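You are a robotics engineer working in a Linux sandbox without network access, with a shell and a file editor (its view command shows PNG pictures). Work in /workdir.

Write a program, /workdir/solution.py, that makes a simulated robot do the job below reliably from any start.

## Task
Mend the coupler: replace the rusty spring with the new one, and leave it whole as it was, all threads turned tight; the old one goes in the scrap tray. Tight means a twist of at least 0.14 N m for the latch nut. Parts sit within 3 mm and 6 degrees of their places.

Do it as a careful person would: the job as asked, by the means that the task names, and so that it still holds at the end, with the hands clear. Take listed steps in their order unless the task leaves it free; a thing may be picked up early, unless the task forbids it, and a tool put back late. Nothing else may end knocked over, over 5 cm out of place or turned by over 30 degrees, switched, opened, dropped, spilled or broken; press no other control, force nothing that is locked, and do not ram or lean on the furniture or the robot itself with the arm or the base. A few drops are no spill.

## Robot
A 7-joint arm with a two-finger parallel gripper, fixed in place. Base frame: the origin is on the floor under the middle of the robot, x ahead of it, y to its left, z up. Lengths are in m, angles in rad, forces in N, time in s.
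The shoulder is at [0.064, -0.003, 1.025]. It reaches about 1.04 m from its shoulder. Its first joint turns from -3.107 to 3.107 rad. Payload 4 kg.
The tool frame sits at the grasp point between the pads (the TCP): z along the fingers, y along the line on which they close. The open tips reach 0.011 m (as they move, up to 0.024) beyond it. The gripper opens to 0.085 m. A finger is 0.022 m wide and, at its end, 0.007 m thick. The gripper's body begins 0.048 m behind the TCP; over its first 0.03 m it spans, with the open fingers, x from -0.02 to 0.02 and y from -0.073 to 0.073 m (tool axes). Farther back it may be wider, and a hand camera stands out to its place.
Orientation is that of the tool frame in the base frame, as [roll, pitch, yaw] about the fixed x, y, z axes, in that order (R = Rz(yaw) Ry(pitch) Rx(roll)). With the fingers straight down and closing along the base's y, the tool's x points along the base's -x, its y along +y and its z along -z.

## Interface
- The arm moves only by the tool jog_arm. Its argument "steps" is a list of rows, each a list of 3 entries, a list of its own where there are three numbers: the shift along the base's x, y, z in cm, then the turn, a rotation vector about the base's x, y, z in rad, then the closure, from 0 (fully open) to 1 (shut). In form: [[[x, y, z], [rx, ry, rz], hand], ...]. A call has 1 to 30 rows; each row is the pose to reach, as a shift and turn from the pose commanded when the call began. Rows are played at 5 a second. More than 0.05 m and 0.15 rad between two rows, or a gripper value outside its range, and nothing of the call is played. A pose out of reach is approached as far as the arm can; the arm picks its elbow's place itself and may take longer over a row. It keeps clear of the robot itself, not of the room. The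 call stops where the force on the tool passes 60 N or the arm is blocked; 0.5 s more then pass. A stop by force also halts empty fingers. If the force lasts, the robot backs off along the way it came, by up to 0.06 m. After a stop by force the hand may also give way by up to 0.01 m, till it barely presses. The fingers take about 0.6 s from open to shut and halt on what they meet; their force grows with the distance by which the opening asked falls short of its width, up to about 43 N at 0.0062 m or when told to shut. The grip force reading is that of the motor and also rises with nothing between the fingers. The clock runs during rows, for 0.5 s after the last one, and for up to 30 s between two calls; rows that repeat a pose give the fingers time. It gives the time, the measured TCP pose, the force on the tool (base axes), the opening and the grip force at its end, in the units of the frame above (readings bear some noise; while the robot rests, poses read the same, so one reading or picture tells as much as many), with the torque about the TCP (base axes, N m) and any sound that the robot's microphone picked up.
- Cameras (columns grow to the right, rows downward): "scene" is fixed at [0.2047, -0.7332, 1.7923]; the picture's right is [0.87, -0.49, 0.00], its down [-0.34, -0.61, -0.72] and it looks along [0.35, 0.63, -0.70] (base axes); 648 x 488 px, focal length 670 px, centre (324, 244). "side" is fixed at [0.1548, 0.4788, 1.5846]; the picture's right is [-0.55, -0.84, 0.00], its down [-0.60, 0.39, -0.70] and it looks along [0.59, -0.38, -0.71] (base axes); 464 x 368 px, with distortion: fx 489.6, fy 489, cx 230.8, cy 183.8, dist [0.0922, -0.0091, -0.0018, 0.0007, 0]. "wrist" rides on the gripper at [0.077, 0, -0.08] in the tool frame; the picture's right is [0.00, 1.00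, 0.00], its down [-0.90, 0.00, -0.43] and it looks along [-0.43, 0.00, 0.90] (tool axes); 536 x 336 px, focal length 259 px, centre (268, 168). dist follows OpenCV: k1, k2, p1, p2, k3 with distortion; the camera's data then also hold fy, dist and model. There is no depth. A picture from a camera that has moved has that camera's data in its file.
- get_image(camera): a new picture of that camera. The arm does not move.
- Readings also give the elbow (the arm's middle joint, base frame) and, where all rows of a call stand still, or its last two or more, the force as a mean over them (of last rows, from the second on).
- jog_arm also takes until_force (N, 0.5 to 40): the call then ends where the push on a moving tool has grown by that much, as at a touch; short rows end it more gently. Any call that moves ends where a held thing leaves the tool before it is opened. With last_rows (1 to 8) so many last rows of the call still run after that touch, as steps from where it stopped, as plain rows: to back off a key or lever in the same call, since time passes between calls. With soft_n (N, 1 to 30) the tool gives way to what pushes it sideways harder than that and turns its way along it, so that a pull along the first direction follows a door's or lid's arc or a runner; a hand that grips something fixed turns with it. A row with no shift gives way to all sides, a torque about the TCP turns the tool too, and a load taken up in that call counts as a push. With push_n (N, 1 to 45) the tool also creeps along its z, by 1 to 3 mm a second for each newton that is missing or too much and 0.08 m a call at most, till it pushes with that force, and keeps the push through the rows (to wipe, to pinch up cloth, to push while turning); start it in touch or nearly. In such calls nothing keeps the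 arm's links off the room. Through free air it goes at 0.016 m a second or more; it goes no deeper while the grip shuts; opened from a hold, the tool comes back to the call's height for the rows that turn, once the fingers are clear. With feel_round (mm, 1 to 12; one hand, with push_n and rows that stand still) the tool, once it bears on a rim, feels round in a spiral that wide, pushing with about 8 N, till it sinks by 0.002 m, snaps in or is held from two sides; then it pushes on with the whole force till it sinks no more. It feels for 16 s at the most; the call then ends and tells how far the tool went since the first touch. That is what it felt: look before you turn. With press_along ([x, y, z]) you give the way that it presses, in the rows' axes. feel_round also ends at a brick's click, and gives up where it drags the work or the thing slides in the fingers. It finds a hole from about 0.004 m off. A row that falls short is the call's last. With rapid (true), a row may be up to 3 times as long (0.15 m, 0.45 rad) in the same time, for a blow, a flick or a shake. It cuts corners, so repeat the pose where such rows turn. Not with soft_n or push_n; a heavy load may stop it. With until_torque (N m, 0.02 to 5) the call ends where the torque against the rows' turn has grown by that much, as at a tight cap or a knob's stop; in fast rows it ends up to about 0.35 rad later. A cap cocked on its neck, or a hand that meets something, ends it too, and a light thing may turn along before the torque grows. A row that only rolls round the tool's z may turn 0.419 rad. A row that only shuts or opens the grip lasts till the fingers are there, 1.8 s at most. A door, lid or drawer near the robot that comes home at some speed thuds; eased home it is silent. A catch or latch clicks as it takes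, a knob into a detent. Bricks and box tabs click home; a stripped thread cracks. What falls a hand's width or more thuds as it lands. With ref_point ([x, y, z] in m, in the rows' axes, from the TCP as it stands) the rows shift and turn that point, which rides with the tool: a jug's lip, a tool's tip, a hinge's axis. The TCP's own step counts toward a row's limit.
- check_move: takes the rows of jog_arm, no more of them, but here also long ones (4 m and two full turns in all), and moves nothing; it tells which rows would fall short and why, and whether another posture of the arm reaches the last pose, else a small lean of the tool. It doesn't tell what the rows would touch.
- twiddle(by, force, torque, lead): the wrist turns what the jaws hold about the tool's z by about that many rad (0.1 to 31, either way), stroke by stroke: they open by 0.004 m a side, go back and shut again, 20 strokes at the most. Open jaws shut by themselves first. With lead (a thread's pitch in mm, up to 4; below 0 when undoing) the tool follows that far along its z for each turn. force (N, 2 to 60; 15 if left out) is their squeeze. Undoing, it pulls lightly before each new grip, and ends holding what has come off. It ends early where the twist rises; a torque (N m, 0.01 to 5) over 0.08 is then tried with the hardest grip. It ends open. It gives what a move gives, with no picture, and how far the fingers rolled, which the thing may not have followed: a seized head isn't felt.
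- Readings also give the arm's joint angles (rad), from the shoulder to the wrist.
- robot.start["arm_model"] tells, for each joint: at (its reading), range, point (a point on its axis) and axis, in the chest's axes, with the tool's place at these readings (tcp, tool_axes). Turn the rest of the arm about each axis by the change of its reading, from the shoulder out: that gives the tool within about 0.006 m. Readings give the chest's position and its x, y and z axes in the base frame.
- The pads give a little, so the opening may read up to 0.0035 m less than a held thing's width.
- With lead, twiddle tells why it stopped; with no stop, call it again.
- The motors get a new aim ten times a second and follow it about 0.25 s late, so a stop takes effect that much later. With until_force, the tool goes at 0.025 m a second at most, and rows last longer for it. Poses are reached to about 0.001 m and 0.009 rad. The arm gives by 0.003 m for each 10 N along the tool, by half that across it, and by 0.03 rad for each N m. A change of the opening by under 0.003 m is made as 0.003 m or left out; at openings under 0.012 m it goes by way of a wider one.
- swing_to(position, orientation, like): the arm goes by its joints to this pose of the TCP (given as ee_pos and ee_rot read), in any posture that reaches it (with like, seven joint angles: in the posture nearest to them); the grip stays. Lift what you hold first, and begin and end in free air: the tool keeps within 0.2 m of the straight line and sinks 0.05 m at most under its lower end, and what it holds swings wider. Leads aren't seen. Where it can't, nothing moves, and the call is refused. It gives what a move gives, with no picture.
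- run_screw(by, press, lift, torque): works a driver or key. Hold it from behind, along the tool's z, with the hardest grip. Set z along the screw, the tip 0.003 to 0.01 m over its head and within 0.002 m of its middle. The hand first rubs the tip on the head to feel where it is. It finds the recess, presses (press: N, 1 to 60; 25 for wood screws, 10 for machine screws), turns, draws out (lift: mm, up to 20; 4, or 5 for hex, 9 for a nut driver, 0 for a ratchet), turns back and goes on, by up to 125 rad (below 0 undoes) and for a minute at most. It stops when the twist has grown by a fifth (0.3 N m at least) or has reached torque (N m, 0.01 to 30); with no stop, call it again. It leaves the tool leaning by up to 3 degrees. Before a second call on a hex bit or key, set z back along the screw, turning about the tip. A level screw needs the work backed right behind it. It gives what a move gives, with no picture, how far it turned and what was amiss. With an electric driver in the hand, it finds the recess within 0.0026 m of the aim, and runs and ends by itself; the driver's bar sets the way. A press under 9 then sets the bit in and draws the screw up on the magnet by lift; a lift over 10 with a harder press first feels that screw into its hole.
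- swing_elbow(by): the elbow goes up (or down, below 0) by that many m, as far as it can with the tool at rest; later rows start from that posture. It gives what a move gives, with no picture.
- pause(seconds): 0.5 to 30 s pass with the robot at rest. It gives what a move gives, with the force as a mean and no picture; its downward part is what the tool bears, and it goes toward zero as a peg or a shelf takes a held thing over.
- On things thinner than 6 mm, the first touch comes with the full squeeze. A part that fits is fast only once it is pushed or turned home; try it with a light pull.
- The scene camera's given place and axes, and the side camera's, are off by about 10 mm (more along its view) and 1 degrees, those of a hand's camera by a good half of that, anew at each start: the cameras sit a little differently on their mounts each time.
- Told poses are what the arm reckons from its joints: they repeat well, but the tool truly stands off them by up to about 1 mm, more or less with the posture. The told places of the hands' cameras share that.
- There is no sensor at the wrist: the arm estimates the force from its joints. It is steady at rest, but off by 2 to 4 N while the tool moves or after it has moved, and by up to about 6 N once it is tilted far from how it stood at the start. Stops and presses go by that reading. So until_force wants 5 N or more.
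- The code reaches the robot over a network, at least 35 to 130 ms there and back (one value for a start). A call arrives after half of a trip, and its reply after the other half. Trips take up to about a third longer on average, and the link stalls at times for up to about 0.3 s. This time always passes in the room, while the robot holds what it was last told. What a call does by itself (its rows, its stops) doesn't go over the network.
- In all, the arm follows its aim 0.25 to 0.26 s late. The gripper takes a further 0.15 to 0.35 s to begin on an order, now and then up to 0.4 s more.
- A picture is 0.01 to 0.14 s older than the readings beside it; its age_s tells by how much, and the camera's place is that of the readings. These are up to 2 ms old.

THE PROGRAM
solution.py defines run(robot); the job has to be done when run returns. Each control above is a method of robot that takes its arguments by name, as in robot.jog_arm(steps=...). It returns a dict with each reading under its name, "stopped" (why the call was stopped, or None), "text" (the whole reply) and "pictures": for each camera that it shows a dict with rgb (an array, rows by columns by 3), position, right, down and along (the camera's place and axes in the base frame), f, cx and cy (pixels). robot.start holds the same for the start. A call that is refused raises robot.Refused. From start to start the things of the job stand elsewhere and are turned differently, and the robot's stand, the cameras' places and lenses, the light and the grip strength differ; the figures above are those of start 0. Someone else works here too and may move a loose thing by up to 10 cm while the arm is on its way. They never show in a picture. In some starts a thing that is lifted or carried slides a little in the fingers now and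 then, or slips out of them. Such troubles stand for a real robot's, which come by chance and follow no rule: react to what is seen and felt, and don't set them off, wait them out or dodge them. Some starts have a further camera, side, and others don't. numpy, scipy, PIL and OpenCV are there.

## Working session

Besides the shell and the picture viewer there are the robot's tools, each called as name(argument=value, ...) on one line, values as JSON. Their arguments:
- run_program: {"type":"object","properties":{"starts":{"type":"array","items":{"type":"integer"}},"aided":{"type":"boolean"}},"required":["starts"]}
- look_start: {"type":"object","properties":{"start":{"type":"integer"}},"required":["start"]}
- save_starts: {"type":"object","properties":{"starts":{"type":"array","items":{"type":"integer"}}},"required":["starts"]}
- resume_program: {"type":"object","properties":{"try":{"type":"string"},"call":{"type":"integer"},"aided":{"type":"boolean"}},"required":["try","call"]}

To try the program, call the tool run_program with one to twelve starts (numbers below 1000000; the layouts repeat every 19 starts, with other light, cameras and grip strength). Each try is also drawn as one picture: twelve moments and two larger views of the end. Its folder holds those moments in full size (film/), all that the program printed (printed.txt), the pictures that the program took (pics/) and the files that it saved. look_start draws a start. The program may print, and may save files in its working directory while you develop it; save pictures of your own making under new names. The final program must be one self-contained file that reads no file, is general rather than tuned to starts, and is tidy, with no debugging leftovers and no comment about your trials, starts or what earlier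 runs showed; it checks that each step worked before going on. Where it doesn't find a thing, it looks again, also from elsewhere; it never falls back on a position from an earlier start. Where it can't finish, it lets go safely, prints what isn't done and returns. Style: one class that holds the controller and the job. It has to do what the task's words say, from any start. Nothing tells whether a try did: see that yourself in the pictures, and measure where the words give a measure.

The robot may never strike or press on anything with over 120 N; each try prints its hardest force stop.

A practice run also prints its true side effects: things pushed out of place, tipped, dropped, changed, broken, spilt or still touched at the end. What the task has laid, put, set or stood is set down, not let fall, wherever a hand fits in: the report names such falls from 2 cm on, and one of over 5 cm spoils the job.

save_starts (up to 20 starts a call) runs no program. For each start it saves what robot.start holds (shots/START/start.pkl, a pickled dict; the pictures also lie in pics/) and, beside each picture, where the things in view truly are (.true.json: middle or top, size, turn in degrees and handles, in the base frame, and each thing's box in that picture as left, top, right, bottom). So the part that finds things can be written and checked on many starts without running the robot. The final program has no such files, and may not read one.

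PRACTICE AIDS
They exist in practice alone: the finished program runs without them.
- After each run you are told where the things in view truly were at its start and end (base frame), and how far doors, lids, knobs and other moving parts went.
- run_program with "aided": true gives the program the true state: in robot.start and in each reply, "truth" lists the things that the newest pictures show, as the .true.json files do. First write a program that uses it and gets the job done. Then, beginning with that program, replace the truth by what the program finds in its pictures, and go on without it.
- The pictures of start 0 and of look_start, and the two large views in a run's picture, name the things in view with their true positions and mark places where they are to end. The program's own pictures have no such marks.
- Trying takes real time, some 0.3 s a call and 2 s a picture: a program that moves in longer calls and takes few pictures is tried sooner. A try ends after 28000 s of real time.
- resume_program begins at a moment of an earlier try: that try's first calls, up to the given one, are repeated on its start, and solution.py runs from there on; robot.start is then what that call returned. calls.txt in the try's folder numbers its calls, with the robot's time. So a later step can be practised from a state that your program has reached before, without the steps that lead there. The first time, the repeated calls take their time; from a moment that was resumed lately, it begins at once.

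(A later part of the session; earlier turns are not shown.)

```bash
cd /workdir; sed -n 1,400p src/c_job.py
```

```text
class CouplerRepair:
    """The arm's controller and the job.

    InterruptedError means that a step went amiss in a way that a fresh attempt at it can mend, as when
    a part leaves the fingers. LookupError means that a thing cannot be found or got at. Each step
    starts from what is known of the parts: `places` has the poses of those at rest, and `doubtful`
    where to look first for those that have to be looked for. A washer in neither rides on the clamp.
    """

    def __init__(self, robot):
        self.robot = robot
        self.troubles = (InterruptedError, LookupError, robot.Refused)
        self.note(robot.start)
        self.aim = self.tool
        self.opening = FULL_OPENING
        first = robot.start["pictures"].get("wrist") or self.picture("wrist")
        self.camera_in_tool = np.linalg.inv(self.tool) @ make_view(first, np.ones(3)).pose
        self.gains = None
        self.mount = np.zeros(6)
        self.bench_z = BENCH_Z
        self.stud = None
        self.chart = None
        self.tray = None
        self.places = {}
        self.doubtful = {}
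        self.misses = []
        self.sought_under_clamp = set()
        self.held = None
        self.hold = None
        self.tilt = 0.0

    # ------------------------------------------------------------ the job
    def run(self):
        steps = [("find the coupler", self.find_coupler),
                 ("take the nut off", self.remove_nut),
                 ("take the clamp and washer off", self.remove_clamp),
                 ("put the rusty spring in the scrap tray", self.scrap_old_spring),
                 ("fit the new spring, the clamp and the washer", self.assemble),
                 ("fit and tighten the nut", self.fasten_nut)]
        for done, (_, step) in enumerate(steps):
            try:
                self.persist(step)
            except self.troubles as trouble:
                self.let_go()
                print(f"Stopped because {trouble}. Not done: " + "; ".join(name for name, _ in steps[done:]) + ".")
                return
        print("The coupler is mended and the rusty spring is in the scrap tray.")

    def persist(self, step, retries=8):
        for _ in range(retries):
            try:
                return step()
            except InterruptedError as trouble:
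                print(f"Trying again, since {trouble}.")
                self.let_go()
        return step()

    def find_coupler(self):
        self.grip(FULL_OPENING)
        self.rise(self.bench_z + 0.36)
        for guess in self.coupler_guesses():
            wide = self.overview(guess, 0.05)
            found = filter(None, (find_stack(wide, at(place, self.seat_z("clamp")), 0.05) for place in coupler_candidates(wide, self.bench_z)[:2]))
            stack = next(found, None)
            if stack:
                break
        else:
            raise LookupError("the coupler was not found")
        near = self.overview(stack.pose[:3, 3], 0.16)
        self.measure_stud(stack.pose)
        for view in (wide, near):
            view.pose = nudge(view.told, self.mount)
            view.hidden = shade(view, finger_solids(view.tool, view.opening))
        self.chart_bench([wide, near])
        self.tray = find_tray(wide, self.bench_z) or find_tray(near, self.bench_z)
        self.places = {part: self.seated(part) for part in ("old spring", "clamp", "washer", "nut")}
        sightings = sorted(self.sight(wide, "new spring") + self.sight(near, "new spring"), key=lambda item: -item[0])
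        if sightings and sightings[0][0] > 0.8:
            self.places["new spring"] = sightings[0][1]
        else:
            self.doubtful["new spring"] = self.stud[:3, 3]

    def coupler_guesses(self):
        """Where the fixed cameras see the coupler, then places all round the arm."""
        for camera in self.robot.start["pictures"]:
            if camera != "wrist":
                picture = self.picture(camera)
                yield from coupler_candidates(make_view(picture, colour_gains(picture)), self.bench_z)[:1]
        for angle in (0.0, 0.7, 1.4, -0.7, -1.4):
            yield SHOULDER + 0.62 * heading(angle)

    def measure_stud(self, stack):
        """Calibrate the hand camera on the latch from two heights, then feel the top of the stud."""
        views, edges = [], []
        for height in (93 * MM, 28 * MM):
            self.move(within_reach(tool_pose(at(stack[:3, 3], self.bench_z + STUD_TOP + height), yaw_of(stack))), settle=True)
            views.append(self.look())
            found = find_stack(views[-1], at(stack[:3, 3], self.seat_z("clamp")), 0.05)
            if not found:
                raise InterruptedError("the latch was not seen from close by")
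            edges.append(found.edges)
            self.mount, stack, misfit = calibrate(views, edges, raised(found.pose, self.seat_z("clamp")), 3 * MM)
        if misfit > 1.0:
            raise InterruptedError("the views of the latch disagree")
        top = stack[:3, 3] - UP * PARTS["clamp"].seat + UP * tip_reach(0)
        self.move(tool_pose(top + UP * 12 * MM, yaw_of(stack)))
        self.grip(0)
        self.move(tool_pose(top + UP * 5 * MM, yaw_of(stack)))
        if not self.feel_down(16 * MM):
            raise InterruptedError("the stud was not felt where it was seen")
        self.bench_z = self.tool[2, 3] - tip_reach(0) - STUD_TOP
        self.move(tool_pose(top + UP * 12 * MM, yaw_of(stack)))
        self.mount, stack, _ = calibrate(views, edges, raised(stack, self.seat_z("clamp")), 0.2 * MM)
        self.stud = upright(at(stack[:3, 3], self.bench_z + STUD_TOP), yaw_of(stack))

    def remove_nut(self):
        self.trace()
        if not self.on_stud("nut"):
            return
        if "come off" not in self.turn_nut(math.pi / 6, 1.3 * MM, "come off", by=-31, lead=-PITCH_MM):
            raise LookupError("the nut did not come off")
        # The free nut is rested on its thread and gripped deeper.
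        self.feel_down(10 * MM)
        self.grip(PARTS["nut"].opening)
        self.move(raised(self.aim, self.seat_z("nut") + 2 * MM + tip_reach(PARTS["nut"].width)))
        self.take_hold("nut", upright(at(self.tool[:3, 3], self.stud[2, 3] + THREAD_START), azimuth_and_lean(self.tool)[0]))
        self.lift_off()
        self.put_aside()

    def remove_clamp(self):
        self.trace()
        if self.on_stud("clamp"):
            self.take_from_stud("clamp")
            self.put_aside()

    def scrap_old_spring(self):
        part = "old spring"
        with contextlib.suppress(LookupError):
            self.gather()
        try:
            self.take(part)
        except LookupError:
            if not self.in_tray(part):
                raise
            return
        self.set_down(self.scrap_place())
        self.locate(part)
        if not self.in_tray(part):
            raise InterruptedError("the rusty spring is not in the scrap tray")

    def assemble(self, parts=("new spring", "clamp", "washer")):
        """Put on the stud those of these parts that do not yet sit right."""
        for part in parts:
            self.gather()
            if not self.fitted(part):
                self.fetch(part)
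                self.put_on_stud()
                self.trace()
                if not self.fitted(part):
                    raise InterruptedError(f"the {part} does not sit right")

    def fasten_nut(self):
        self.assemble(("new spring", "clamp", "washer", "nut"))
        tight = "torque" in self.turn_nut(0.0, 3 * MM, "torque", by=31, lead=PITCH_MM, torque=TIGHT_TORQUE)
        self.doubt("clamp", "washer", "nut")
        self.trace()
        if not (tight and all(self.fitted(part) for part in ("clamp", "washer", "nut")) and self.places["nut"][2, 3] < self.seat_z("nut") + 4 * MM):
            self.remove_nut()
            raise InterruptedError("the latch did not come tight as it should")
        self.move(within_reach(tool_pose(self.stud[:3, 3] + UP * 0.13, yaw_of(self.stud))))

    def turn_nut(self, twist, lift, until, **turning):
        """Turn the nut, stroke by stroke, till the reason for a stop holds the words `until`; returns the last reason."""
        self.grip(PARTS["nut"].opening)
        self.travel(shifted(grip_pose("nut", self.places["nut"], yaw_of(self.stud) + twist), UP * lift))
        self.doubt("nut")
        for _ in range(7):
            stop = self.note(self.robot.twiddle(force=25, **turning))
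            self.aim, self.opening = self.tool, self.reading["gripper_width"]
            if until in stop:
                break
            if self.opening < PARTS["nut"].width + 3 * MM:
                raise InterruptedError("the nut was not between the fingers")
        return stop

    # ------------------------------------------------------------ where the parts are
    def seat_z(self, part):
        return self.bench_z + STUD_TOP + PARTS[part].seat

    def seated(self, part):
        return shifted(self.stud, UP * PARTS[part].seat)

    def on_stud(self, part):
        return part in self.places and apart(self.places[part][:3, 3], self.stud[:3, 3]) < 5 * MM

    def fitted(self, part):
        return self.on_stud(part) and (part != "clamp" or abs(wrap(yaw_of(self.places[part]) - yaw_of(self.stud))) < math.radians(4.5))

    def on_coupler(self, part, pose):
        x, y, _ = carry(np.linalg.inv(self.stud) @ pose, solid(part)).T
        start, end, half, _ = LEDGES[-1]
        return np.any((start < x) & (x < end) & (abs(y) < half))

    def astray(self, part):
        """Whether a part has fallen on the coupler or the clamp, or is the clamp and does not lie flat."""
        pose = self.places.get(part)
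        if pose is None or self.on_stud(part):
            return False
        return self.on_coupler(part, pose) or lowest(part, pose) > self.bench_z + 10 * MM or (part == "clamp" and pose[2, 2] < 0.999)

    def in_tray(self, part):
        if not self.tray or part not in self.places:
            return False
        return np.all(np.abs(carry(np.linalg.inv(self.tray.pose), middle(part, self.places[part]))[:2]) < self.tray.half)

    def doubt(self, *parts):
        for part in parts:
            if part in self.places:
                self.doubtful[part] = middle(part, self.places.pop(part))

    def trace(self):
        """Look for the parts whose place is in doubt: on the stud if they were near it, and then all round."""
        near = [part for part in PARTS if part in self.doubtful and apart(self.doubtful[part], self.stud[:3, 3]) < 40 * MM]
        if near:
            self.travel(within_reach(tool_pose(self.stud[:3, 3] + UP * 40 * MM, yaw_of(self.stud))), settle=True)
            self.grip(60 * MM)
            view = self.look()
        for part in near:
            pose = find_on_stud(view, part, self.seated(part))
            if pose is not None and not (part == "new spring" and self.on_stud("old spring")):
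                self.settle(part, pose)
        for part in PARTS:
            if part in self.doubtful:
                with contextlib.suppress(LookupError):
                    self.locate(part)

    def settle(self, part, pose):
        self.doubtful.pop(part, None)
        self.places[part] = pose

    def gather(self):
        """Bring the parts that are astray out to bare bench top. The clamp is moved where it may hide one or be in its way."""
        for _ in range(8):
            self.trace()
            strays = sorted((part for part in PARTS if part in self.doubtful or self.astray(part)), key=lambda part: part != "clamp")
            if not strays:
                return
            try:
                self.take(strays[0])
            except LookupError:
                if strays[0] in {"clamp", *self.sought_under_clamp} or self.on_stud("nut"):
                    raise
                self.sought_under_clamp.add(strays[0])
                self.take("clamp")
            part = self.held
            self.put_aside()
            self.doubt(part)
        raise LookupError("the fallen parts could not be gathered")

    # ------------------------------------------------------------ handling parts
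    def take(self, part):
        if self.on_stud(part):
            return self.take_from_stud(part)
        for _ in range(5):
            pose = self.locate(part)
            goal = self.plan_grip(part, pose)
            if goal is not None:
                self.grip(min(opening_for(part, pose, goal) + 10 * MM, FULL_OPENING))
                self.travel(self.over(part, pose, goal), direct=True)
                pose = self.look_closely(part, pose)
                if pose is None:
                    continue
                goal = self.plan_grip(part, pose)
            if goal is not None:
                return self.pick(part, pose, goal)
            self.drag(part, pose)
        raise LookupError(f"the {part} could not be got at")

    def fetch(self, part):
        """Take a part so that it can go on the stud, first turning it over or bringing it nearer where need be."""
        for _ in range(8):
            self.take(part)
            if right_way_up(part, self.tool @ self.hold) and self.stud_pose() is not None:
                return
            self.put_aside()
        raise LookupError(f"the {part} could not be stood upright")

    def take_from_stud(self, part):
        pose = self.places[part]
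        self.grip(PARTS[part].opening)
        self.pick(part, pose, grip_pose(part, pose, yaw_of(pose)))
        if part == "clamp" and self.on_stud("washer"):
            del self.places["washer"]
        self.lift_off()

    def lift_off(self):
        self.move(raised(self.aim, self.travel_z()), step=8 * MM)

    def over(self, part, pose, goal):
        """The pose from which the hand sets out for a grip: its fingertips are above the part, and above the stud if that is near."""
        crowded = self.on_stud(part) or (part == "clamp" and self.on_coupler(part, pose))
        return within_reach(drawn_back(goal, max(highest(part, pose), self.stud[2, 3] * crowded) + 38 * MM))

    def pick(self, part, pose, goal):
        """Come down round a part with the fingers open, and shut them."""
        self.opening = opening_for(part, pose, goal)
        self.travel(self.over(part, pose, goal), direct=not self.on_stud(part))
        if self.move(goal, step=5 * MM, until_force=6):
            self.move(goal, step=3 * MM, until_force=8)
        early = self.tool[2, 3] - goal[2, 3]
        if early > max(4 * MM, (highest(part, pose) - lowest(part, pose)) / 3):
            self.miss(part, pose, f"the fingers met something on the way to the {part}")
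        if part == "washer":
            self.feel_down(6 * MM, 8)
        elif early > 1.5 * MM:
            self.move(drawn_back(goal, self.tool[2, 3] + 0.5 * MM), settle=True)
        self.take_hold(part, pose)

    def take_hold(self, part, pose):
        """Shut the fingers on a part that rests at this pose."""
        opening = self.opening
        self.grip(0)
        if not LEAST_WIDTH < self.reading["gripper_width"] < opening_for(part, pose, self.tool) - 6 * MM:
            self.grip(opening)
            self.miss(part, pose, f"the fingers missed the {part}")
        self.places.pop(part, None)
        self.doubtful.pop(part, None)
        self.held = part
        self.hold = np.linalg.inv(self.tool) @ pose
        self.hold[1, 3] -= middle(part, self.hold)[1]
        self.tilt = tilt_of(self.tool)

    def miss(self, part, pose, reason):
        self.misses.append(middle(part, pose))
        self.doubt(part)
        raise InterruptedError(reason)

    def drag(self, part, pose):
        """Press the shut fingers on a part that they have no room to take, and draw it into the open."""
        x, y, z = carry(np.linalg.inv(self.stud), middle(part, pose))
        shift = carry(self.stud, [0.09, 0, z] if z > -80 * MM else [x, math.copysign(0.095, y), z]) - middle(part, pose)
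        top = at(middle(part, pose), highest(part, pose))
        tools = [tilted(tool_pose(top, azimuth), tilt) @ frame([side * MM, 0, -tip_reach(0)])
                 for azimuth in yaw_of(self.stud) + np.arange(8) * math.pi / 4 for tilt in (0.0, 0.2, -0.2) for side in (0, 7, -7)]
        gaps = [self.gap(tool, 0.0, shifts=np.linspace(0, shift, 5)).min() if reachable(tool) else -1.0 for tool in tools]
        if max(gaps) < 0 or np.linalg.norm(shift) < 8 * MM:
            raise LookupError(f"the hand has no room to take the {part}")
        tool = tools[np.argmax(np.minimum(gaps, 4 * MM))]
        self.rise()
        self.grip(0)
        self.travel(shifted(tool, UP * 8 * MM))
        if self.feel_down(14 * MM):
            self.move(shifted(self.aim, shift), step=6 * MM, push_n=8)
        self.places[part] = shifted(pose, shift)
        self.rise()
        self.grip(PARTS[part].opening + 10 * MM)

    def grip_azimuths(self, part, pose):
        """Where the camera may point so that the fingers close on the part's flanks."""
        if part == "clamp":
            return [] if self.astray(part) else [yaw_of(pose)]
        if not standing(pose):
            azimuth = math.atan2(pose[1, 2], pose[0, 2])
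            return [azimuth, azimuth + math.pi]
        clamp = self.places.get("clamp")
        if clamp is not None and lowest(part, pose) > clamp[2, 3] + 10 * MM and apart(pose[:3, 3], clamp[:3, 3]) < 45 * MM:
            return [yaw_of(clamp) + math.pi / 2, yaw_of(clamp) - math.pi / 2]
        return [bearing(pose[:3, 3]), *(yaw_of(self.stud) + np.arange(24) * math.pi / 12)]

    def plan_grip(self, part, pose):
        """A grip with room for the hand: one that turns a fallen part, or else one on its flanks, or else any that gets it out."""
        def room(tool):
            return min(self.gap(tool, opening_for(part, pose, tool)), 8 * MM) if reachable(tool, UP * 5 * MM) else -math.inf

        def worth(tool):
            twist = abs(wrap(azimuth_and_lean(tool)[0] - yaw_of(self.stud)))
            side, _, depth = carry(np.linalg.inv(tool) @ pose, solid(part)).mean(0)
            askew = 20 * MM * math.sqrt(abs(1 - np.abs(tool[:3, 1] @ pose[:3, :3]).max())) + 0.3 * depth if part == "clamp" else 0.0
            return room(tool) - 0.4 * abs(side) - askew - MM * (twist / 2 + 2 * (abs(tilt_of(tool)) > 0.01) + 4 * abs(tilt_of(tool)))

        flanks = self.grip_azimuths(part, pose)
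        tilts = (0.0, 0.1, -0.1, 0.2, -0.2, 0.3, -0.3, 0.45, -0.45, 0.6, 0.8)
        turning = [tool for tool in turning_grips(part, pose, flanks) if part != "clamp" and self.gap(tool, PARTS[part].opening, part) > 0]
        straight = (grip_pose(part, pose, azimuth, tilt) for azimuth in flanks for tilt in tilts)
        cramped = box_grips(pose) if part == "clamp" else (
            grip_pose(part, pose, azimuth, tilt, side * MM) for azimuth in yaw_of(self.stud) + np.arange(16) * math.pi / 8
            for tilt in tilts for side in (0, 4, -4, 7, -7))
        for grips, needed in ((turning, 5 * MM), (straight, 3 * MM), (cramped, 0.0)):
            best = max(grips, key=worth, default=None)
            if best is not None and room(best) > needed:
                return best
        return None

    def put_aside(self):
        """Put the held part on bare bench top: turned toward upright if the grip allows, and with room for any further turn."""
        part, hold = self.held, self.hold
        tilt = righting_tilt(part, hold, self.tilt)
        fallen = not right_way_up(part, tilted(tool_pose(np.zeros(3), 0.0), tilt) @ hold)
```

```bash
cd /workdir; sed -n 400,820p src/c_job.py
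```

```text
        fallen = not right_way_up(part, tilted(tool_pose(np.zeros(3), 0.0), tilt) @ hold)
        options = []
        for azimuth in yaw_of(self.stud) + np.array(sorted(range(-7, 9), key=abs)) * math.pi / 8:
            tool = placing_pose(part, hold, np.zeros(3), azimuth, tilt)
            regrips = turning_grips(part, tool @ hold, (azimuth, azimuth + math.pi)) if fallen else []
            if part == "clamp":
                regrips = [grip_pose(part, tool @ hold, yaw_of(tool @ hold))]
            options.append((tool, regrips))
        self.set_down(self.parking_pose(part, options))

    def set_down(self, goal):
        """Lower the held part till it bears, with the tool near this pose, and let go."""
        part = self.held
        self.travel(within_reach(shifted(goal, UP * 40 * MM)))
        near = within_reach(shifted(goal, UP * (SLIDE + 4 * MM)))
        if self.move(near, step=5 * MM, until_force=6) and self.move(near, step=3 * MM, until_force=8):
            self.chart.room = np.minimum(self.chart.room, apart(self.chart.points, goal[:3, 3]))
            raise InterruptedError(f"something is in the place for the {part}")
        if not self.feel_down(2 * SLIDE + 10 * MM, step=3 * MM):
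            raise InterruptedError(f"nothing bore the {part}")
        self.release()

    def release(self):
        part, self.held = self.held, None
        self.places[part] = self.tool @ self.hold
        self.grip(min(self.reading["gripper_width"] + 12 * MM, FULL_OPENING))
        self.rise()

    def stud_pose(self):
        """The tool pose that stands the held part on top of the stud, or None where the grip does not allow that."""
        tool = tilted(tool_pose(np.zeros(3), yaw_of(self.stud)), self.tilt)
        tool = shifted(tool, self.stud[:3, 3] - (tool @ self.hold)[:3, 3])
        if abs(self.tilt) < 0.04:
            return tool if self.held != "clamp" or np.trace((self.stud.T @ tool @ self.hold)[:3, :3]) > 2.99 else None
        seated = shifted(tool, UP * PARTS[self.held].seat)
        fits = self.held == "new spring" and abs(self.tilt) < 0.32 and reachable(seated) and self.gap(seated, PARTS[self.held].opening) > 2 * MM
        return tool if fits else None

    def put_on_stud(self):
        """Thread the held part over the stud, feeling round where it lands on the top, and lower it to its seat."""
        part = self.held
        goal = self.stud_pose()
        self.travel(raised(goal, self.travel_z()), settle=True)
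        doubt = SLIDE
        if part == "nut":
            goal = shifted(goal, UP * self.measure_slide())
            doubt = 0.0
        rings = [radius * MM * heading(yaw_of(self.stud) + angle) for radius in (2.2, 4.2) for angle in np.array([1, 4, 0, 3, 2, 5]) * math.pi / 3]
        for offset in [np.zeros(3)] + rings:
            self.move(shifted(goal, offset + UP * (3 * MM + doubt)))
            if not self.feel_down(9 * MM + 2 * doubt, 8):
                break
            goal, doubt = raised(goal, self.tool[2, 3] + MM), 0.0
            self.move(shifted(self.aim, UP * 4 * MM))
        else:
            raise InterruptedError(f"the {part} did not go over the stud")
        rest = THREAD_START if part == "nut" else PARTS[part].seat
        for force in (6, 10):
            self.feel_down(self.tool[2, 3] - goal[2, 3] - rest + doubt + 8 * MM, force, 4 * MM)
            if self.tool[2, 3] < goal[2, 3] + rest + 2 * MM:
                break
        if self.tool[2, 3] > goal[2, 3] + rest + SLIDE + 3 * MM:
            raise InterruptedError(f"the {part} stuck on the stud")
        self.release()
        self.places[part] = shifted(self.stud, UP * rest)
        if part != "new spring":
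            self.doubt(part)
        if part == "clamp" and "washer" not in self.places:
            self.doubtful.setdefault("washer", self.stud[:3, 3])

    def measure_slide(self):
        """How far the held part has slid toward the fingertips."""
        view = self.look()
        view.hidden[:] = 0
        fits = [fit_outline(view, [(self.held, 0)], view.tool @ shifted(self.hold, UP * slide), [0.5 * MM, 0.5 * MM, 4 * MM, 0.01, 0.03, 0.01])
                for slide in np.linspace(-SLIDE, SLIDE, 5)]
        pose, share, _ = max(fits, key=lambda fit: fit[1])
        return (np.linalg.inv(view.tool) @ pose)[2, 3] - self.hold[2, 3] if share > 0.5 else 0.0

    def let_go(self):
        """Put down whatever is held, in the open or else right where it is, and take the hand up."""
        for _ in range(3):
            with contextlib.suppress(*self.troubles):
                if self.held:
                    self.put_aside()
        with contextlib.suppress(*self.troubles):
            if self.held:
                part = self.held
                self.feel_down(self.tool[2, 3] - self.bench_z, step=4 * MM)
                self.release()
                self.doubt(part)
            self.grip(min(self.reading["gripper_width"] + 12 * MM, FULL_OPENING))
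            self.rise()

    # ------------------------------------------------------------ looking
    def picture(self, camera):
        return self.robot.get_image(camera=camera)["pictures"][camera]

    def look(self):
        picture = self.picture("wrist")
        if self.stud is None:
            self.gains = colour_gains(picture)
        view = make_view(picture, self.gains)
        view.tool, view.opening = self.tool, self.reading["gripper_width"]
        view.told = self.tool @ self.camera_in_tool
        view.pose = nudge(view.told, self.mount)
        view.hidden = shade(view, finger_solids(view.tool, view.opening))
        return view

    def overview(self, place, back):
        """Look straight down from high up, with the TCP so much nearer to the shoulder than the place."""
        position = at(place - back * heading(bearing(place)), self.bench_z + 0.35)
        self.rise(position[2])
        self.move(within_reach(tool_pose(position, bearing(place), outward_lean(place, 0.44))), settle=True)
        return self.look()

    def sight(self, view, part):
        """Where a view may show the loose part, as pairs of a score and a pose, best first."""
        steel, body = self.cover(view, COUPLER), self.cover(view, COUPLER[1:])
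        others = {other: pose for other, pose in self.places.items() if other != part and (other, part) != ("clamp", "washer")}
        covered = self.cover(view, COUPLER[-1:]) | shade(view, [carry(pose, solid(other)) for other, pose in others.items()])
        scale = pixels_per_metre(view, on_level(view, view.lens[:2, 2], self.bench_z + 0.02))
        layers, likely = cues(view, part, steel, scale)
        taken = [middle(other, pose) for other, pose in others.items()] + [self.stud[:3, 3]]
        taken += [place for place in self.misses if np.sum(apart(self.misses, place) < 12 * MM) > 2]
        places = (self.support(view, pixel, body[pixel[1], pixel[0]]) for pixel in peaks(likely * (covered == 0), 6 * MM * scale, 0.05))
        places = itertools.islice((place for place in places if place is not None and apart(taken, place).min() > 12 * MM), 14)
        found = [match(view, layers, part, resting_poses(part, place), 10 * MM) for place in places]
        return sorted(((score, pose) for pose, score in found if apart(taken, middle(part, pose)).min() > 12 * MM), key=lambda item: -item[0])

    def support(self, view, pixel, on_body):
        """The point on the surface under a part that shows at this pixel, or None where none can rest or be told from glints."""
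        clamp = self.places.get("clamp")
        if clamp is not None and not self.on_stud("clamp"):
            place = on_level(view, pixel, highest("clamp", clamp))
            if np.all(np.abs(carry(np.linalg.inv(clamp), place) - CLAMP_MIDDLE)[:2] < CLAMP_HALF[:2]):
                return place
        for (start, end, half, level), hidden in zip(LEDGES, (False, False, on_body)):
            place = on_level(view, pixel, self.stud[2, 3] + level + 9 * MM) - 9 * MM * UP
            x, y, _ = carry(np.linalg.inv(self.stud), place)
            if start < x < end and abs(y) < half and not hidden:
                return place if view.pose[2, 3] < self.bench_z + 0.3 or level < -0.1 else None
        place = on_level(view, pixel, self.bench_z + 10 * MM) - 10 * MM * UP
        if on_body or apart(place, self.stud[:3, 3]) > 0.45 or self.charted(self.chart.depth, place[None])[0] > 10 * MM:
            return None
        trays = plan_view(view, np.maximum(tint(view, "blue"), tint(view, "red")), place, 0.04, 4 * MM)[0]
        return place + UP * TRAY_FLOOR * (trays.mean() > 0.3)

    def look_at(self, place):
        """Look at a place from as low as the hand can pass, with the camera nearly over it."""
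        tools = (within_reach(tool_pose(at(place - 20 * MM * heading(azimuth), self.travel_z() + lift), azimuth))
                 for lift in np.arange(6) * 0.04 for azimuth in yaw_of(self.stud) + np.array([0, 1, -1, 2]) * math.pi / 2)
        for tool in tools:
            if self.gap(tool, self.opening) > 8 * MM:
                break
        self.travel(tool, direct=True)
        return self.look()

    def survey(self, expected):
        """Views of a place, then along the coupler, along its sides and from high up."""
        yield self.look_at(expected)
        self.grip(FULL_OPENING)
        for x, y in ((0.06, 0), (-0.05, 0), (-0.16, 0), (-0.03, 0.09), (0.13, 0.09), (0.19, 0), (0.13, -0.09), (-0.03, -0.09)):
            yield self.look_at(carry(self.stud, [x, y, 0]))
        for x in (0.0, -0.2, 0.2):
            yield self.overview(carry(self.stud, [x, 0, 0]), 0.1)

    def locate(self, part):
        """Find a part that is not on the stud."""
        self.doubt(part)
        pose = self.seek_clamp() if part == "clamp" else self.seek(part)
        if pose is None:
            raise LookupError(f"the {part} was not found")
        self.settle(part, pose)
        return pose

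    def seek(self, part):
        """A small part's pose, or None. Each sighting is checked from right above: clear ones at once, faint ones after the last view."""
        expected, sure, sightings = self.doubtful[part], PARTS[part].score, []
        for view in itertools.chain(self.survey(expected), [None]):
            sightings = sorted(sightings + (self.sight(view, part) if view else []), key=lambda item: -item[0])
            while sightings and sightings[0][0] > sure + (0.08 if view else -0.12):
                best, place = sightings[0], middle(part, sightings[0][1])
                sightings = [item for item in sightings if apart(middle(part, item[1]), place) > 15 * MM]
                for score, pose in [best] if apart(place, expected) < 12 * MM else self.sight(self.look_at(place), part):
                    if score > sure and apart(middle(part, pose), place) < 25 * MM:
                        return pose
        return None

    def seek_clamp(self):
        """The clamp's pose, or None. Unless it lies flat on the bench where it is expected, it is looked at from three sides."""
        expected = self.doubtful["clamp"]
        for view in self.survey(expected):
            pose, score = match_clamp(view, at(expected, self.bench_z), 0.07)
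            if score > PARTS["clamp"].score and expected[2] < self.bench_z + 20 * MM and not self.on_coupler("clamp", pose):
                pose = self.flat_clamp(view, nose_first([view], pose))
                if pose is not None:
                    return pose
            places = [place for place, _ in brass_patches(view, self.bench_z + 0.04) if apart(place, self.stud[:3, 3]) < 0.3]
            for place in sorted(places, key=lambda place: apart(place, expected)):
                if self.charted(self.chart.depth, place[None])[0] > 10 * MM:
                    continue
                self.grip(FULL_OPENING)
                views = [self.look_at(carry(upright(place, yaw_of(self.stud)), offset)) for offset in ([0.03, 0.045, 0], [0.03, -0.045, 0], [-0.015, 0, 0])]
                pose = fit_box(views, place)
                if pose is not None:
                    floor = self.support(views[-1], project(views[-1], carry(pose, CLAMP_MIDDLE)), False)
                    low = floor is not None and pose[2, 2] > 0.93 and abs(carry(pose, at(CLAMP_MIDDLE, 0))[2] - floor[2]) < 8 * MM
                    flat = self.flat_clamp(views[-1], upright(at(pose[:3, 3], floor[2]), yaw_of(pose))) if low else None
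                    return pose if flat is None else flat
        return None

    def flat_clamp(self, view, guess):
        """The clamp's pose if it lies flat near a guess. Out on the bench, a washer that should ride on it has to be over its hole."""
        pose = fit_flat(view, "clamp", guess)
        if pose is not None and "washer" not in {**self.places, **self.doubtful} and not self.on_coupler("clamp", pose):
            washer = fit_flat(view, "washer", shifted(pose, UP * PARTS["clamp"].height))
            if washer is None or apart(washer[:3, 3], pose[:3, 3]) > 3.5 * MM:
                self.settle("clamp", pose)
                self.doubtful["washer"] = pose[:3, 3]
                raise InterruptedError("the washer has left its place on the clamp")
        return pose

    def look_closely(self, part, pose):
        """The part's exact pose as seen from just above it, or None where it is no longer there."""
        if part == "clamp":
            return pose if self.astray(part) else fit_flat(self.look(), part, pose)
        view = self.look()
        layers, _ = cues(view, part, self.cover(view, COUPLER), pixels_per_metre(view, pose[:3, 3]))
        place = at(middle(part, pose), lowest(part, pose))
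        alike = [other for other in resting_poses(part, place) if other[:3, 2] @ pose[:3, 2] > 0.9]
        seen, score = match(view, layers, part, alike, 8 * MM)
        if score < PARTS[part].score - 0.1 or apart(seen[:3, 3], pose[:3, 3]) > 10 * MM:
            return None
        exact = fit_flat(view, part, seen) if seen[2, 2] > 0.9 else None
        self.places[part] = seen if exact is None else exact
        return self.places[part]

    def cover(self, view, boxes):
        return shade(view, [carry(self.stud, box_corners(*box.T)) for box in boxes])

    # ------------------------------------------------------------ room
    def chart_bench(self, views):
        """Chart the bare bench top, and how far each place lies within something tall."""
        centre, half, pixel = at(self.stud[:3, 3], self.bench_z), 0.6, 4 * MM
        seen = 0
        for view in views:
            plan, points = plan_view(view, np.dstack([tint(view, name) for name in ("bench", "blue", "red")] + [view.hidden == 0]), centre, half, pixel)
            seen = np.maximum(seen, plan)
        local = carry(np.linalg.inv(self.stud), points)
        coupler = (np.abs(local[..., 0] - 0.02) < 0.16) & (np.abs(local[..., 1]) < 0.075)
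        low = opened(seen[..., :3].max(2) > 0.5, 5) | coupler
        nearest_seen = distance_transform_edt(~opened(seen[..., 3] > 0.99, 5), return_indices=True)[1]
        tall = opened(~low, 13)[tuple(nearest_seen)]
        depth = distance_transform_edt(tall) - distance_transform_edt(~tall)
        self.chart = SimpleNamespace(points=points, pixel=pixel, room=distance_transform_edt(seen[..., 0] > 0.5) * pixel, depth=depth * pixel)

    def charted(self, layer, points):
        cells = np.moveaxis(points - self.chart.points[0, 0], -1, 0)[1::-1] / self.chart.pixel
        return map_coordinates(layer, cells, order=1, mode="nearest")

    def gap(self, tool, opening, wanted=None, shifts=(0.0, 0.0, 0.0)):
        """The hand's least distance from the coupler and from tall things, which are taken to slope like the leaflet.

        Where the `wanted` part is named, low things and the other parts count too. With rows of
        `shifts` there is one distance for each shift of the tool.
        """
        shifts = np.asarray(shifts)[..., None, :]
        wrist = wrist_of(tool) + shifts
        forearm = wrist + np.array([[0.15], [0.3], [0.45]]) * (SHOULDER + 0.25 * UP - wrist) - 0.07 * UP
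        points = np.concatenate([carry(tool, hand_points(opening)) + shifts, forearm], -2)
        local = carry(np.linalg.inv(self.stud), points)
        gaps = []
        stacked = [carry(np.linalg.inv(self.stud) @ pose, solid(part)) for part, pose in self.places.items() if self.on_stud(part)]
        for low, high in [*COUPLER, *((corners.min(0), corners.max(0)) for corners in stacked)]:
            if np.any(local[..., 2] < high[2] + (20 * MM if high[2] > -50 * MM else 0)):
                beyond = np.maximum(low - local, local - high)
                gaps.append(np.linalg.norm(np.maximum(beyond, 0), axis=-1) + np.minimum(beyond.max(-1), 0))
        rise = points[..., 2] - self.bench_z
        gaps.append(np.maximum(0.46 * rise - 0.89 * self.charted(self.chart.depth, points), rise - 0.27))
        if self.tray:
            rim = (np.abs(carry(np.linalg.inv(self.tray.pose), points)[..., :2]) - self.tray.half).max(-1)
            gaps.append(np.maximum(np.abs(rim) - 3 * MM, rise - TRAY_RIM))
        if wanted:
            beside = np.maximum(self.charted(self.chart.room, points) - 4 * MM, rise - 28 * MM)
            gaps.append(np.where(apart(points, tool[:3, 3] + shifts) < 45 * MM, 1.0, beside))
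            gaps += [np.linalg.norm(points - middle(part, pose), axis=-1) - PARTS[part].width for part, pose in self.places.items()
                     if part != wanted and not self.on_stud(part)]
        return np.min([gap.min(-1) for gap in gaps], 0)

    def parking_pose(self, part, options):
        """A roomy tool pose on bare bench top near the stud.

        Each option is a tool pose for a part at the origin, and the grips of which one has to have room there later.
        """
        points, room = self.chart.points.reshape(-1, 3), self.chart.room.ravel()
        for place in [*self.doubtful.values(), *(pose[:3, 3] for pose in self.places.values())]:
            room = np.minimum(room, apart(points, place) - 0.04)
        spare, away = room - PARTS[part].opening / 2 - 12 * MM, apart(points, self.stud[:3, 3])
        free = (spare > 0) & (away < 0.4)
        points, merit = points[free], 0.4 * np.minimum(spare[free], 15 * MM) - 0.04 * away[free]
        merit -= 6 * MM * ~reachable(tool_pose(UP * 0.16, 0.0), points)

        def gaps(tool, tried):
            return np.where(reachable(tool, tried + UP * 5 * MM), self.gap(tool, PARTS[part].opening + 10 * MM, part, tried), -1.0)

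        best = (-math.inf, None)
        for tool, regrips in options:
            chosen = np.flatnonzero(reachable(tool, points + UP * 5 * MM) & (self.charted(self.chart.depth, points + at(wrist_of(tool), 0)) < 0.1))
            chosen = chosen[::len(chosen) // 250 + 1]
            if len(chosen):
                gap = np.minimum(gaps(tool, points[chosen]), np.max([gaps(regrip, points[chosen]) for regrip in regrips], 0) if regrips else math.inf)
                worth = np.minimum(gap, 15 * MM) + merit[chosen] - MM * abs(wrap(azimuth_and_lean(tool)[0] - yaw_of(self.stud)))
                worth[gap < MM] = -math.inf
                best = max(best, (worth.max(), shifted(tool, points[chosen[np.argmax(worth)]])), key=lambda item: item[0])
            if best[0] > 10 * MM:
                break
        if best[1] is None:
            raise LookupError(f"there is no room to put the {part} down")
        return best[1]

    def scrap_place(self):
        """A tool pose that puts the held spring in the scrap tray, which is looked at afresh."""
        last_seen = [self.tray.pose[:3, 3]] if self.tray else []
        views = itertools.chain((self.look_at(place - 40 * MM * heading(yaw_of(self.stud))) for place in last_seen),
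                                (self.overview(place, 0.1) for place in last_seen + [carry(self.stud, [x, 0, 0]) for x in (0.25, 0.0, -0.25)]))
        self.tray = next(filter(None, (find_tray(view, self.bench_z) for view in views)), None)
        if not self.tray:
            raise LookupError("the scrap tray was not found")
        options = []
        for x, y, _ in box_corners((-1, 0, 1), (-1, 0, 1), (0,)):
            place = carry(self.tray.pose, [*(self.tray.half - 48 * MM) * (x, y), 0])
            options.append(within_reach(placing_pose(self.held, self.hold, place, yaw_of(self.stud), self.tilt)))
        return max(options, key=lambda tool: min(self.gap(tool, 35 * MM, self.held), 15 * MM) - 0.05 * np.linalg.norm(tool[:2, 2]) - 0.02 * apart(tool[:3, 3], self.tray.pose[:3, 3]))

    # ------------------------------------------------------------ the arm
    def note(self, reading):
        self.reading = reading
        self.tool = frame(reading["ee_pos"], Rotation.from_euler("xyz", reading["ee_rot"]).as_matrix())
        return reading["stopped"] or ""

    def jog(self, poses, **options):
        """Play these tool poses; returns why the call stopped, if it did."""
        closure = 1 - self.opening / FULL_OPENING
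        rows = [[(100 * (pose[:3, 3] - self.aim[:3, 3])).tolist(), turn_between(self.aim, pose).tolist(), closure] for pose in poses]
        stop = self.note(self.robot.jog_arm(steps=rows, **options))
        self.aim = poses[-1]
        if stop or np.linalg.norm(self.tool[:3, 3] - self.aim[:3, 3]) > 4 * MM:
            self.aim = self.tool
        elif not options:
            self.aim = frame(0.7 * self.aim[:3, 3] + 0.3 * self.tool[:3, 3], turn(0.3 * turn_between(self.aim, self.tool)) @ self.aim[:3, :3])
        if self.held and ("left the tool" in stop or self.reading["gripper_width"] < LEAST_WIDTH):
            part, self.held = self.held, None
            self.doubtful[part] = middle(part, self.tool @ self.hold)
            raise InterruptedError(f"the {part} slipped out of the fingers")
        return stop

    def path(self, goals, step):
        """Poses on straight lines through these goals, turning the way that the last joint allows."""
        poses, start = [], self.aim
        roll = self.reading["joint angles"][6]
        for goal in goals:
            (azimuth, lean), (azimuth_to, lean_to) = azimuth_and_lean(start), azimuth_and_lean(goal)
            shift, spin = goal[:3, 3] - start[:3, 3], wrap(azimuth_to - azimuth)
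            roll -= wrap(bearing(wrist_of(goal)) - bearing(wrist_of(start)))
            if abs(roll + spin) > 2.9 and abs(spin) > 0.3:
                spin = wrap(roll + spin) - roll
            roll += spin
            count = max(1, math.ceil(max(np.linalg.norm(shift) / step, (abs(spin) + np.linalg.norm(lean_to - lean)) / 0.14)))
            poses += [tool_pose(start[:3, 3] + shift * k, azimuth + spin * k, lean + (lean_to - lean) * k) for k in np.arange(1, count + 1) / count]
            poses += [goal] * (goal is not goals[-1])
            start = goal
        return poses

    def move(self, *goals, step=0.04, settle=False, **options):
        """Go through these poses; returns why it stopped, if it did."""
        poses = self.path(goals, step) + [goals[-1]] * settle
        for first in range(0, len(poses), 22):
            stop = self.jog(poses[first:first + 22], **options)
            if stop and options:
                return stop
            if stop or np.linalg.norm(self.tool[:3, 3] - poses[first:first + 22][-1][:3, 3]) > 15 * MM:
                raise InterruptedError(f"the arm was held up ({stop or 'out of reach'})")
        return ""

    def travel_z(self):
        """The TCP's height at which the fingers and what they hold pass over the stud."""
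        hang = np.linalg.norm(carry(self.hold, solid(self.held)) * (0.3, 0, 1), axis=1).max() + SLIDE + 4 * MM if self.held else 0.0
        return self.bench_z + STUD_TOP + max(hang, 40 * MM)

    def rise(self, z=0.0):
        z = max(z, self.travel_z())
        if self.aim[2, 3] < z - 2 * MM:
            self.move(within_reach(raised(self.aim, z)))

    def travel(self, goal, direct=False, settle=False):
        """Go up as far as the hand needs, across and down to a pose; with `direct`, a small change of pose is made at once."""
        goals = []
        if apart(goal[:3, 3], self.aim[:3, 3]) > (30 * MM if direct else 3 * MM) or np.linalg.norm(turn_between(self.aim, goal)) > 0.2:
            for z in self.travel_z() + np.arange(8) * 0.03:
                ends = [within_reach(raised(end, max(z, end[2, 3]))) for end in (self.aim, goal)]
                across = self.path(ends, 0.03)[len(self.path(ends[:1], 0.03)):]
                if min(self.gap(pose, self.opening) for pose in across) > 6 * MM:
                    break
            goals = [high for high, end in zip(ends, (self.aim, goal)) if high[2, 3] > end[2, 3] + 3 * MM]
        self.move(*goals, goal, settle=settle or direct)

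    def feel_down(self, depth, force=5, step=2 * MM):
        """Lower the tool gently; tells whether it met something."""
        goal = shifted(self.aim, -UP * depth)
        return bool(self.move(goal, step=step, until_force=force)) or self.tool[2, 3] > goal[2, 3] + 2 * MM

    def grip(self, opening):
        if opening != self.opening:
            self.opening = opening
            self.jog([self.aim])


def run(robot):
    CouplerRepair(robot).run()
```

```bash
cd /workdir; cat dev/wrap.py; cat dev/x4.py; cat dev/ev.py
```

```text
import pickle, json, inspect as _inspect, traceback, io, sys
np.set_printoptions(precision=1, suppress=True, linewidth=220)
LOG = open('log.txt', 'w')
def log(*a): print(*a, file=LOG, flush=True)
NAMES = {'nut': 'latch nut', 'clamp': 'ball clamp', 'washer': 'latch washer', 'old spring': 'rusty spring', 'new spring': 'new spring'}
def callers():
    skip = {'note', 'jog', 'move', 'look', 'picture', 'callers', 'run', 'persist', '<module>', 'travel', 'look_at', 'survey', '<genexpr>', '<listcomp>'}
    return [f.function for f in _inspect.stack(0) if f.filename == __file__ and f.function not in skip] if '__file__' in globals() else [f.function for f in _inspect.stack(0)[:9] if f.function not in skip]
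class Dev(CouplerRepair):
    n = 0; T = None; held = None
    def truth(self, rep):
        if self.T is None: self.T = {}
        for t in rep.get('truth') or []:
            o = self.T.get(t['name']); self.T[t['name']] = t
            c = t.get('centre', t.get('top'))
            if o and c is not None and 'plug' not in t['name'] and t['name'] != NAMES.get(self.held) and np.linalg.norm(np.subtract(c, o.get('centre', o.get('top')))) > 0.004:
                log('      moved', t['name'], o.get('centre', o.get('top')), '->', c, t.get('yaw'), t.get('tilt'))
    def note(self, reading):
        stop = super().note(reading); self.truth(reading)
        snd = [l for l in reading['text'].split('\n') if 'sound' in l.lower() or 'hear' in l.lower()]
        a, l = azimuth_and_lean(self.tool)
        log('%6.1f' % reading['time_s'], '<'.join(callers()[:2]), self.tool[:3, 3] * 1000, 'az %.0f lean %.0f' % (math.degrees(a), math.degrees(np.linalg.norm(l))), 'F', reading['force'], 'w %.1f' % (reading['gripper_width'] * 1000), 'q %.1f %.1f %.1f %.1f' % tuple(reading['joint angles'][k] for k in (2, 4, 5, 6)), reading.get('fingers rolled', ''), stop[:50], *snd, *self.in_tool(reading))
        return stop
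    def in_tool(self, rep):
        t = self.held and {x['name']: x for x in rep.get('truth') or []}.get(NAMES[self.held])
        return ['IN', carry(np.linalg.inv(self.tool), t['centre']) * 1000, t['tilt']] if t else []
    def picture(self, camera):
        rep = self.robot.get_image(camera=camera); self.truth(rep); self.rep = rep
        return rep['pictures'][camera]
    def look(self):
        v = super().look(); p = dict(self.rep['pictures']['wrist'])
        p.update(told=v.told, ee_pos=v.tool[:3, 3], ee_rot=Rotation.from_matrix(v.tool[:3, :3]).as_euler('xyz'), w=v.opening, truth=self.rep.get('truth'), gains=self.gains, mount=self.mount, held=self.held, hold=self.hold, stud=self.stud, bench_z=self.bench_z)
        name = '%03d_%s' % (self.n, (callers() or ['x'])[0]); self.n += 1
        pickle.dump(p, open(name + '.pkl', 'wb'))
        t = self.held and {x['name']: x for x in self.rep.get('truth') or []}.get(NAMES[self.held])
        if t: log('      pic', name, self.held, 'true in tool', carry(np.linalg.inv(v.tool), t['centre']) * 1000, 'yaw %.0f tilt' % math.degrees(wrap(math.radians(t['yaw']) - azimuth_and_lean(v.tool)[0])), t['tilt'], 'hold', carry(self.hold, UP * PARTS[self.held].height / 2) * 1000)
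        else: log('      pic', name)
        return v
    def persist(self, step, *a, **k):
        log('==', step.__name__)
        r = super().persist(step, *a, **k)
        if step.__name__ == 'find_coupler':
            log('   stud', self.stud[:3, 3] * 1000, math.degrees(yaw_of(self.stud)), 'mount', self.mount * 1000, 'true', self.T.get('latch nut'))
            pickle.dump(dict(chart=self.chart, stud=self.stud, tray=self.tray, places=self.places, bench_z=self.bench_z, mount=self.mount, gains=self.gains, camera_in_tool=self.camera_in_tool), open('state.pk', 'wb'))
        return r
    def sight(self, view, part):
        r = super().sight(view, part); t = self.T.get(NAMES[part])
        log('      sight', part, *['%.2f %s up%.0f' % (s, carry(np.linalg.inv(self.stud), middle(part, p)) * 1000, p[2, 2]) for s, p in r[:3]], 'true', t and (carry(np.linalg.inv(self.stud), t['centre']) * 1000, t['tilt']))
        return r
    def settle(self, part, pose):
        log('      settle', part, carry(np.linalg.inv(self.stud), pose[:3, 3]) * 1000, 'yaw %.1f' % math.degrees(wrap(yaw_of(pose) - yaw_of(self.stud)))); super().settle(part, pose)
    def seek_clamp(self):
        r = super().seek_clamp(); t = self.T.get('ball clamp')
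        if r is not None and t: log('      clamp err', (carry(r, CLAMP_MIDDLE) - t['centre']) * 1000, 'tilt %.0f/%d yaw %.0f/%.0f' % (math.degrees(math.acos(min(r[2, 2], 1))), t['tilt'], math.degrees(yaw_of(r)), t['yaw']))
        return r
    def look_closely(self, part, pose):
        r = super().look_closely(part, pose); t = self.T.get(NAMES[part])
        log('      close', part, r is not None and (carry(r, [-.0095 * (part == 'clamp'), 0, PARTS[part].height / 2]) - (t['centre'] if t else 0)) * 1000); return r
    def plan_grip(self, part, pose):
        g = super().plan_grip(part, pose)
        log('      plan', g is not None and 'az %.0f tilt %.2f side %.0f room %.1f' % (math.degrees(wrap(azimuth_and_lean(g)[0] - yaw_of(self.stud))), tilt_of(g), (middle(part, pose) - g[:3, 3]) @ g[:3, 0] * 1000, self.gap(g, opening_for(part, pose, g)) * 1000)); return g
    def put_on_stud(self):
        part = self.held; super().put_on_stud()
        if part == 'new spring':
            v = self.look(); s = self.seated(part); log('      springscore', match(v, cues(v, part, np.ones_like(v.hidden), pixels_per_metre(v, s[:3, 3]))[0], part, [s], 2 * MM)[1])
    def let_go(self):
        log('!!', sys.exc_info()[1]); super().let_go()


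def run(robot):
    try: Dev(robot).run()
    except Exception: log(traceback.format_exc()); raise


def resumed(robot, src):
    j = Dev(robot); st = pickle.load(open('/workdir/runs/%s/state.pk' % src, 'rb')); j.__dict__.update(st)
    if 'camera_in_tool' not in st:
        import glob
        V = []
        for f in sorted(glob.glob('/workdir/runs/%s/*_measure_stud.pkl' % src))[-2:]:
            p = pickle.load(open(f, 'rb')); v = make_view(p, p['gains']); v.tool = frame(p['ee_pos'], Rotation.from_euler('xyz', p['ee_rot']).as_matrix())
        j.camera_in_tool = np.linalg.inv(v.tool) @ v.pose
    j.opening = 0.0 if robot.start['finger_force'] > 5 else robot.start['gripper_width']
    return j
def guarded(f):
    def run(robot):
        try: f(robot)
        except Exception: log(traceback.format_exc()); print(traceback.format_exc()[-300:])
    return run
def study(j, name, tag=''):
    """Pictures of a part from several sides, placed by the truth."""
    j.grip(FULL_OPENING); j.rise(); j.overview(j.stud[:3, 3], 0.05); log('   truth', j.T[name])
    c = np.array(j.T[name]['centre'])
    for k, z in ((0, .05), (1, .04), (-1, .04)):
        j.travel(within_reach(tool_pose(at(c, j.stud[2, 3] + z), yaw_of(j.stud) + k * math.pi / 2)), settle=True); j.look()
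    log('   truth', j.T[name], carry(np.linalg.inv(j.stud), j.T[name]['centre']) * 1000)
def after_nut(robot, src):
    j = resumed(robot, src); j.places.pop('nut'); j.doubtful['nut'] = j.tool[:3, 3]; j.trace(); return j
@guarded
def run(robot):
    j = after_nut(robot, '013_start3'); W = 'washer'
    for mode in ('plain', 'deep', 'push15', 'push30'):
        log('=====', mode)
        th = j.take_hold
        def take_hold(part, pose):
            if mode == 'deep': j.move(shifted(j.aim, -UP * 4 * MM), until_force=30)
            if mode.startswith('push'):
                j.jog([j.aim] * 3, push_n=int(mode[4:])); j.opening = 26 * MM; j.jog([j.aim] * 6, push_n=int(mode[4:]))
            th(part, pose)
        j.take_hold = take_hold
        try:
            pose = j.places[W]; j.pick(W, pose, grip_pose(W, pose, yaw_of(j.stud) - math.pi / 2)); j.lift_off(); j.look(); del j.take_hold
        except InterruptedError as e:
            del j.take_hold; j.let_go(); j.trace(); continue
        print(mode, 'held'); j.put_aside()
        j.take_hold = take_hold
        j.persist(lambda: j.assemble((W,)), 1); print('bench ok')
        break
import sys, re
# events in logs: the held part's place in the tool for each carry, slips, moves
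for f in sys.argv[1:]:
    out = [f[5:]]; last = None
    for l in open(f + '/log.txt'):
        l = l.rstrip()
        m = re.search(r'IN \[\s*(\S+)\s+(\S+)\s+(\S+?)\s*\] (\S+)', l)
        if 'take_hold' in l: last = None; out.append('|')
        if m:
            v = [float(x) for x in m.groups()]
            if not last or max(abs(a - b) for a, b in zip(v[:3], last)) > 2.2: out.append('%.0f,%.0f' % (v[0], v[2]) + ('/%.0f°' % v[3] if v[3] > 1 else ''))
            last = v
        elif l.startswith('!!') or 'GAVE' in l or 'Trace' in l or 'Error' in l: out.append('[' + l[3:45] + ']')
    print(*out)
```

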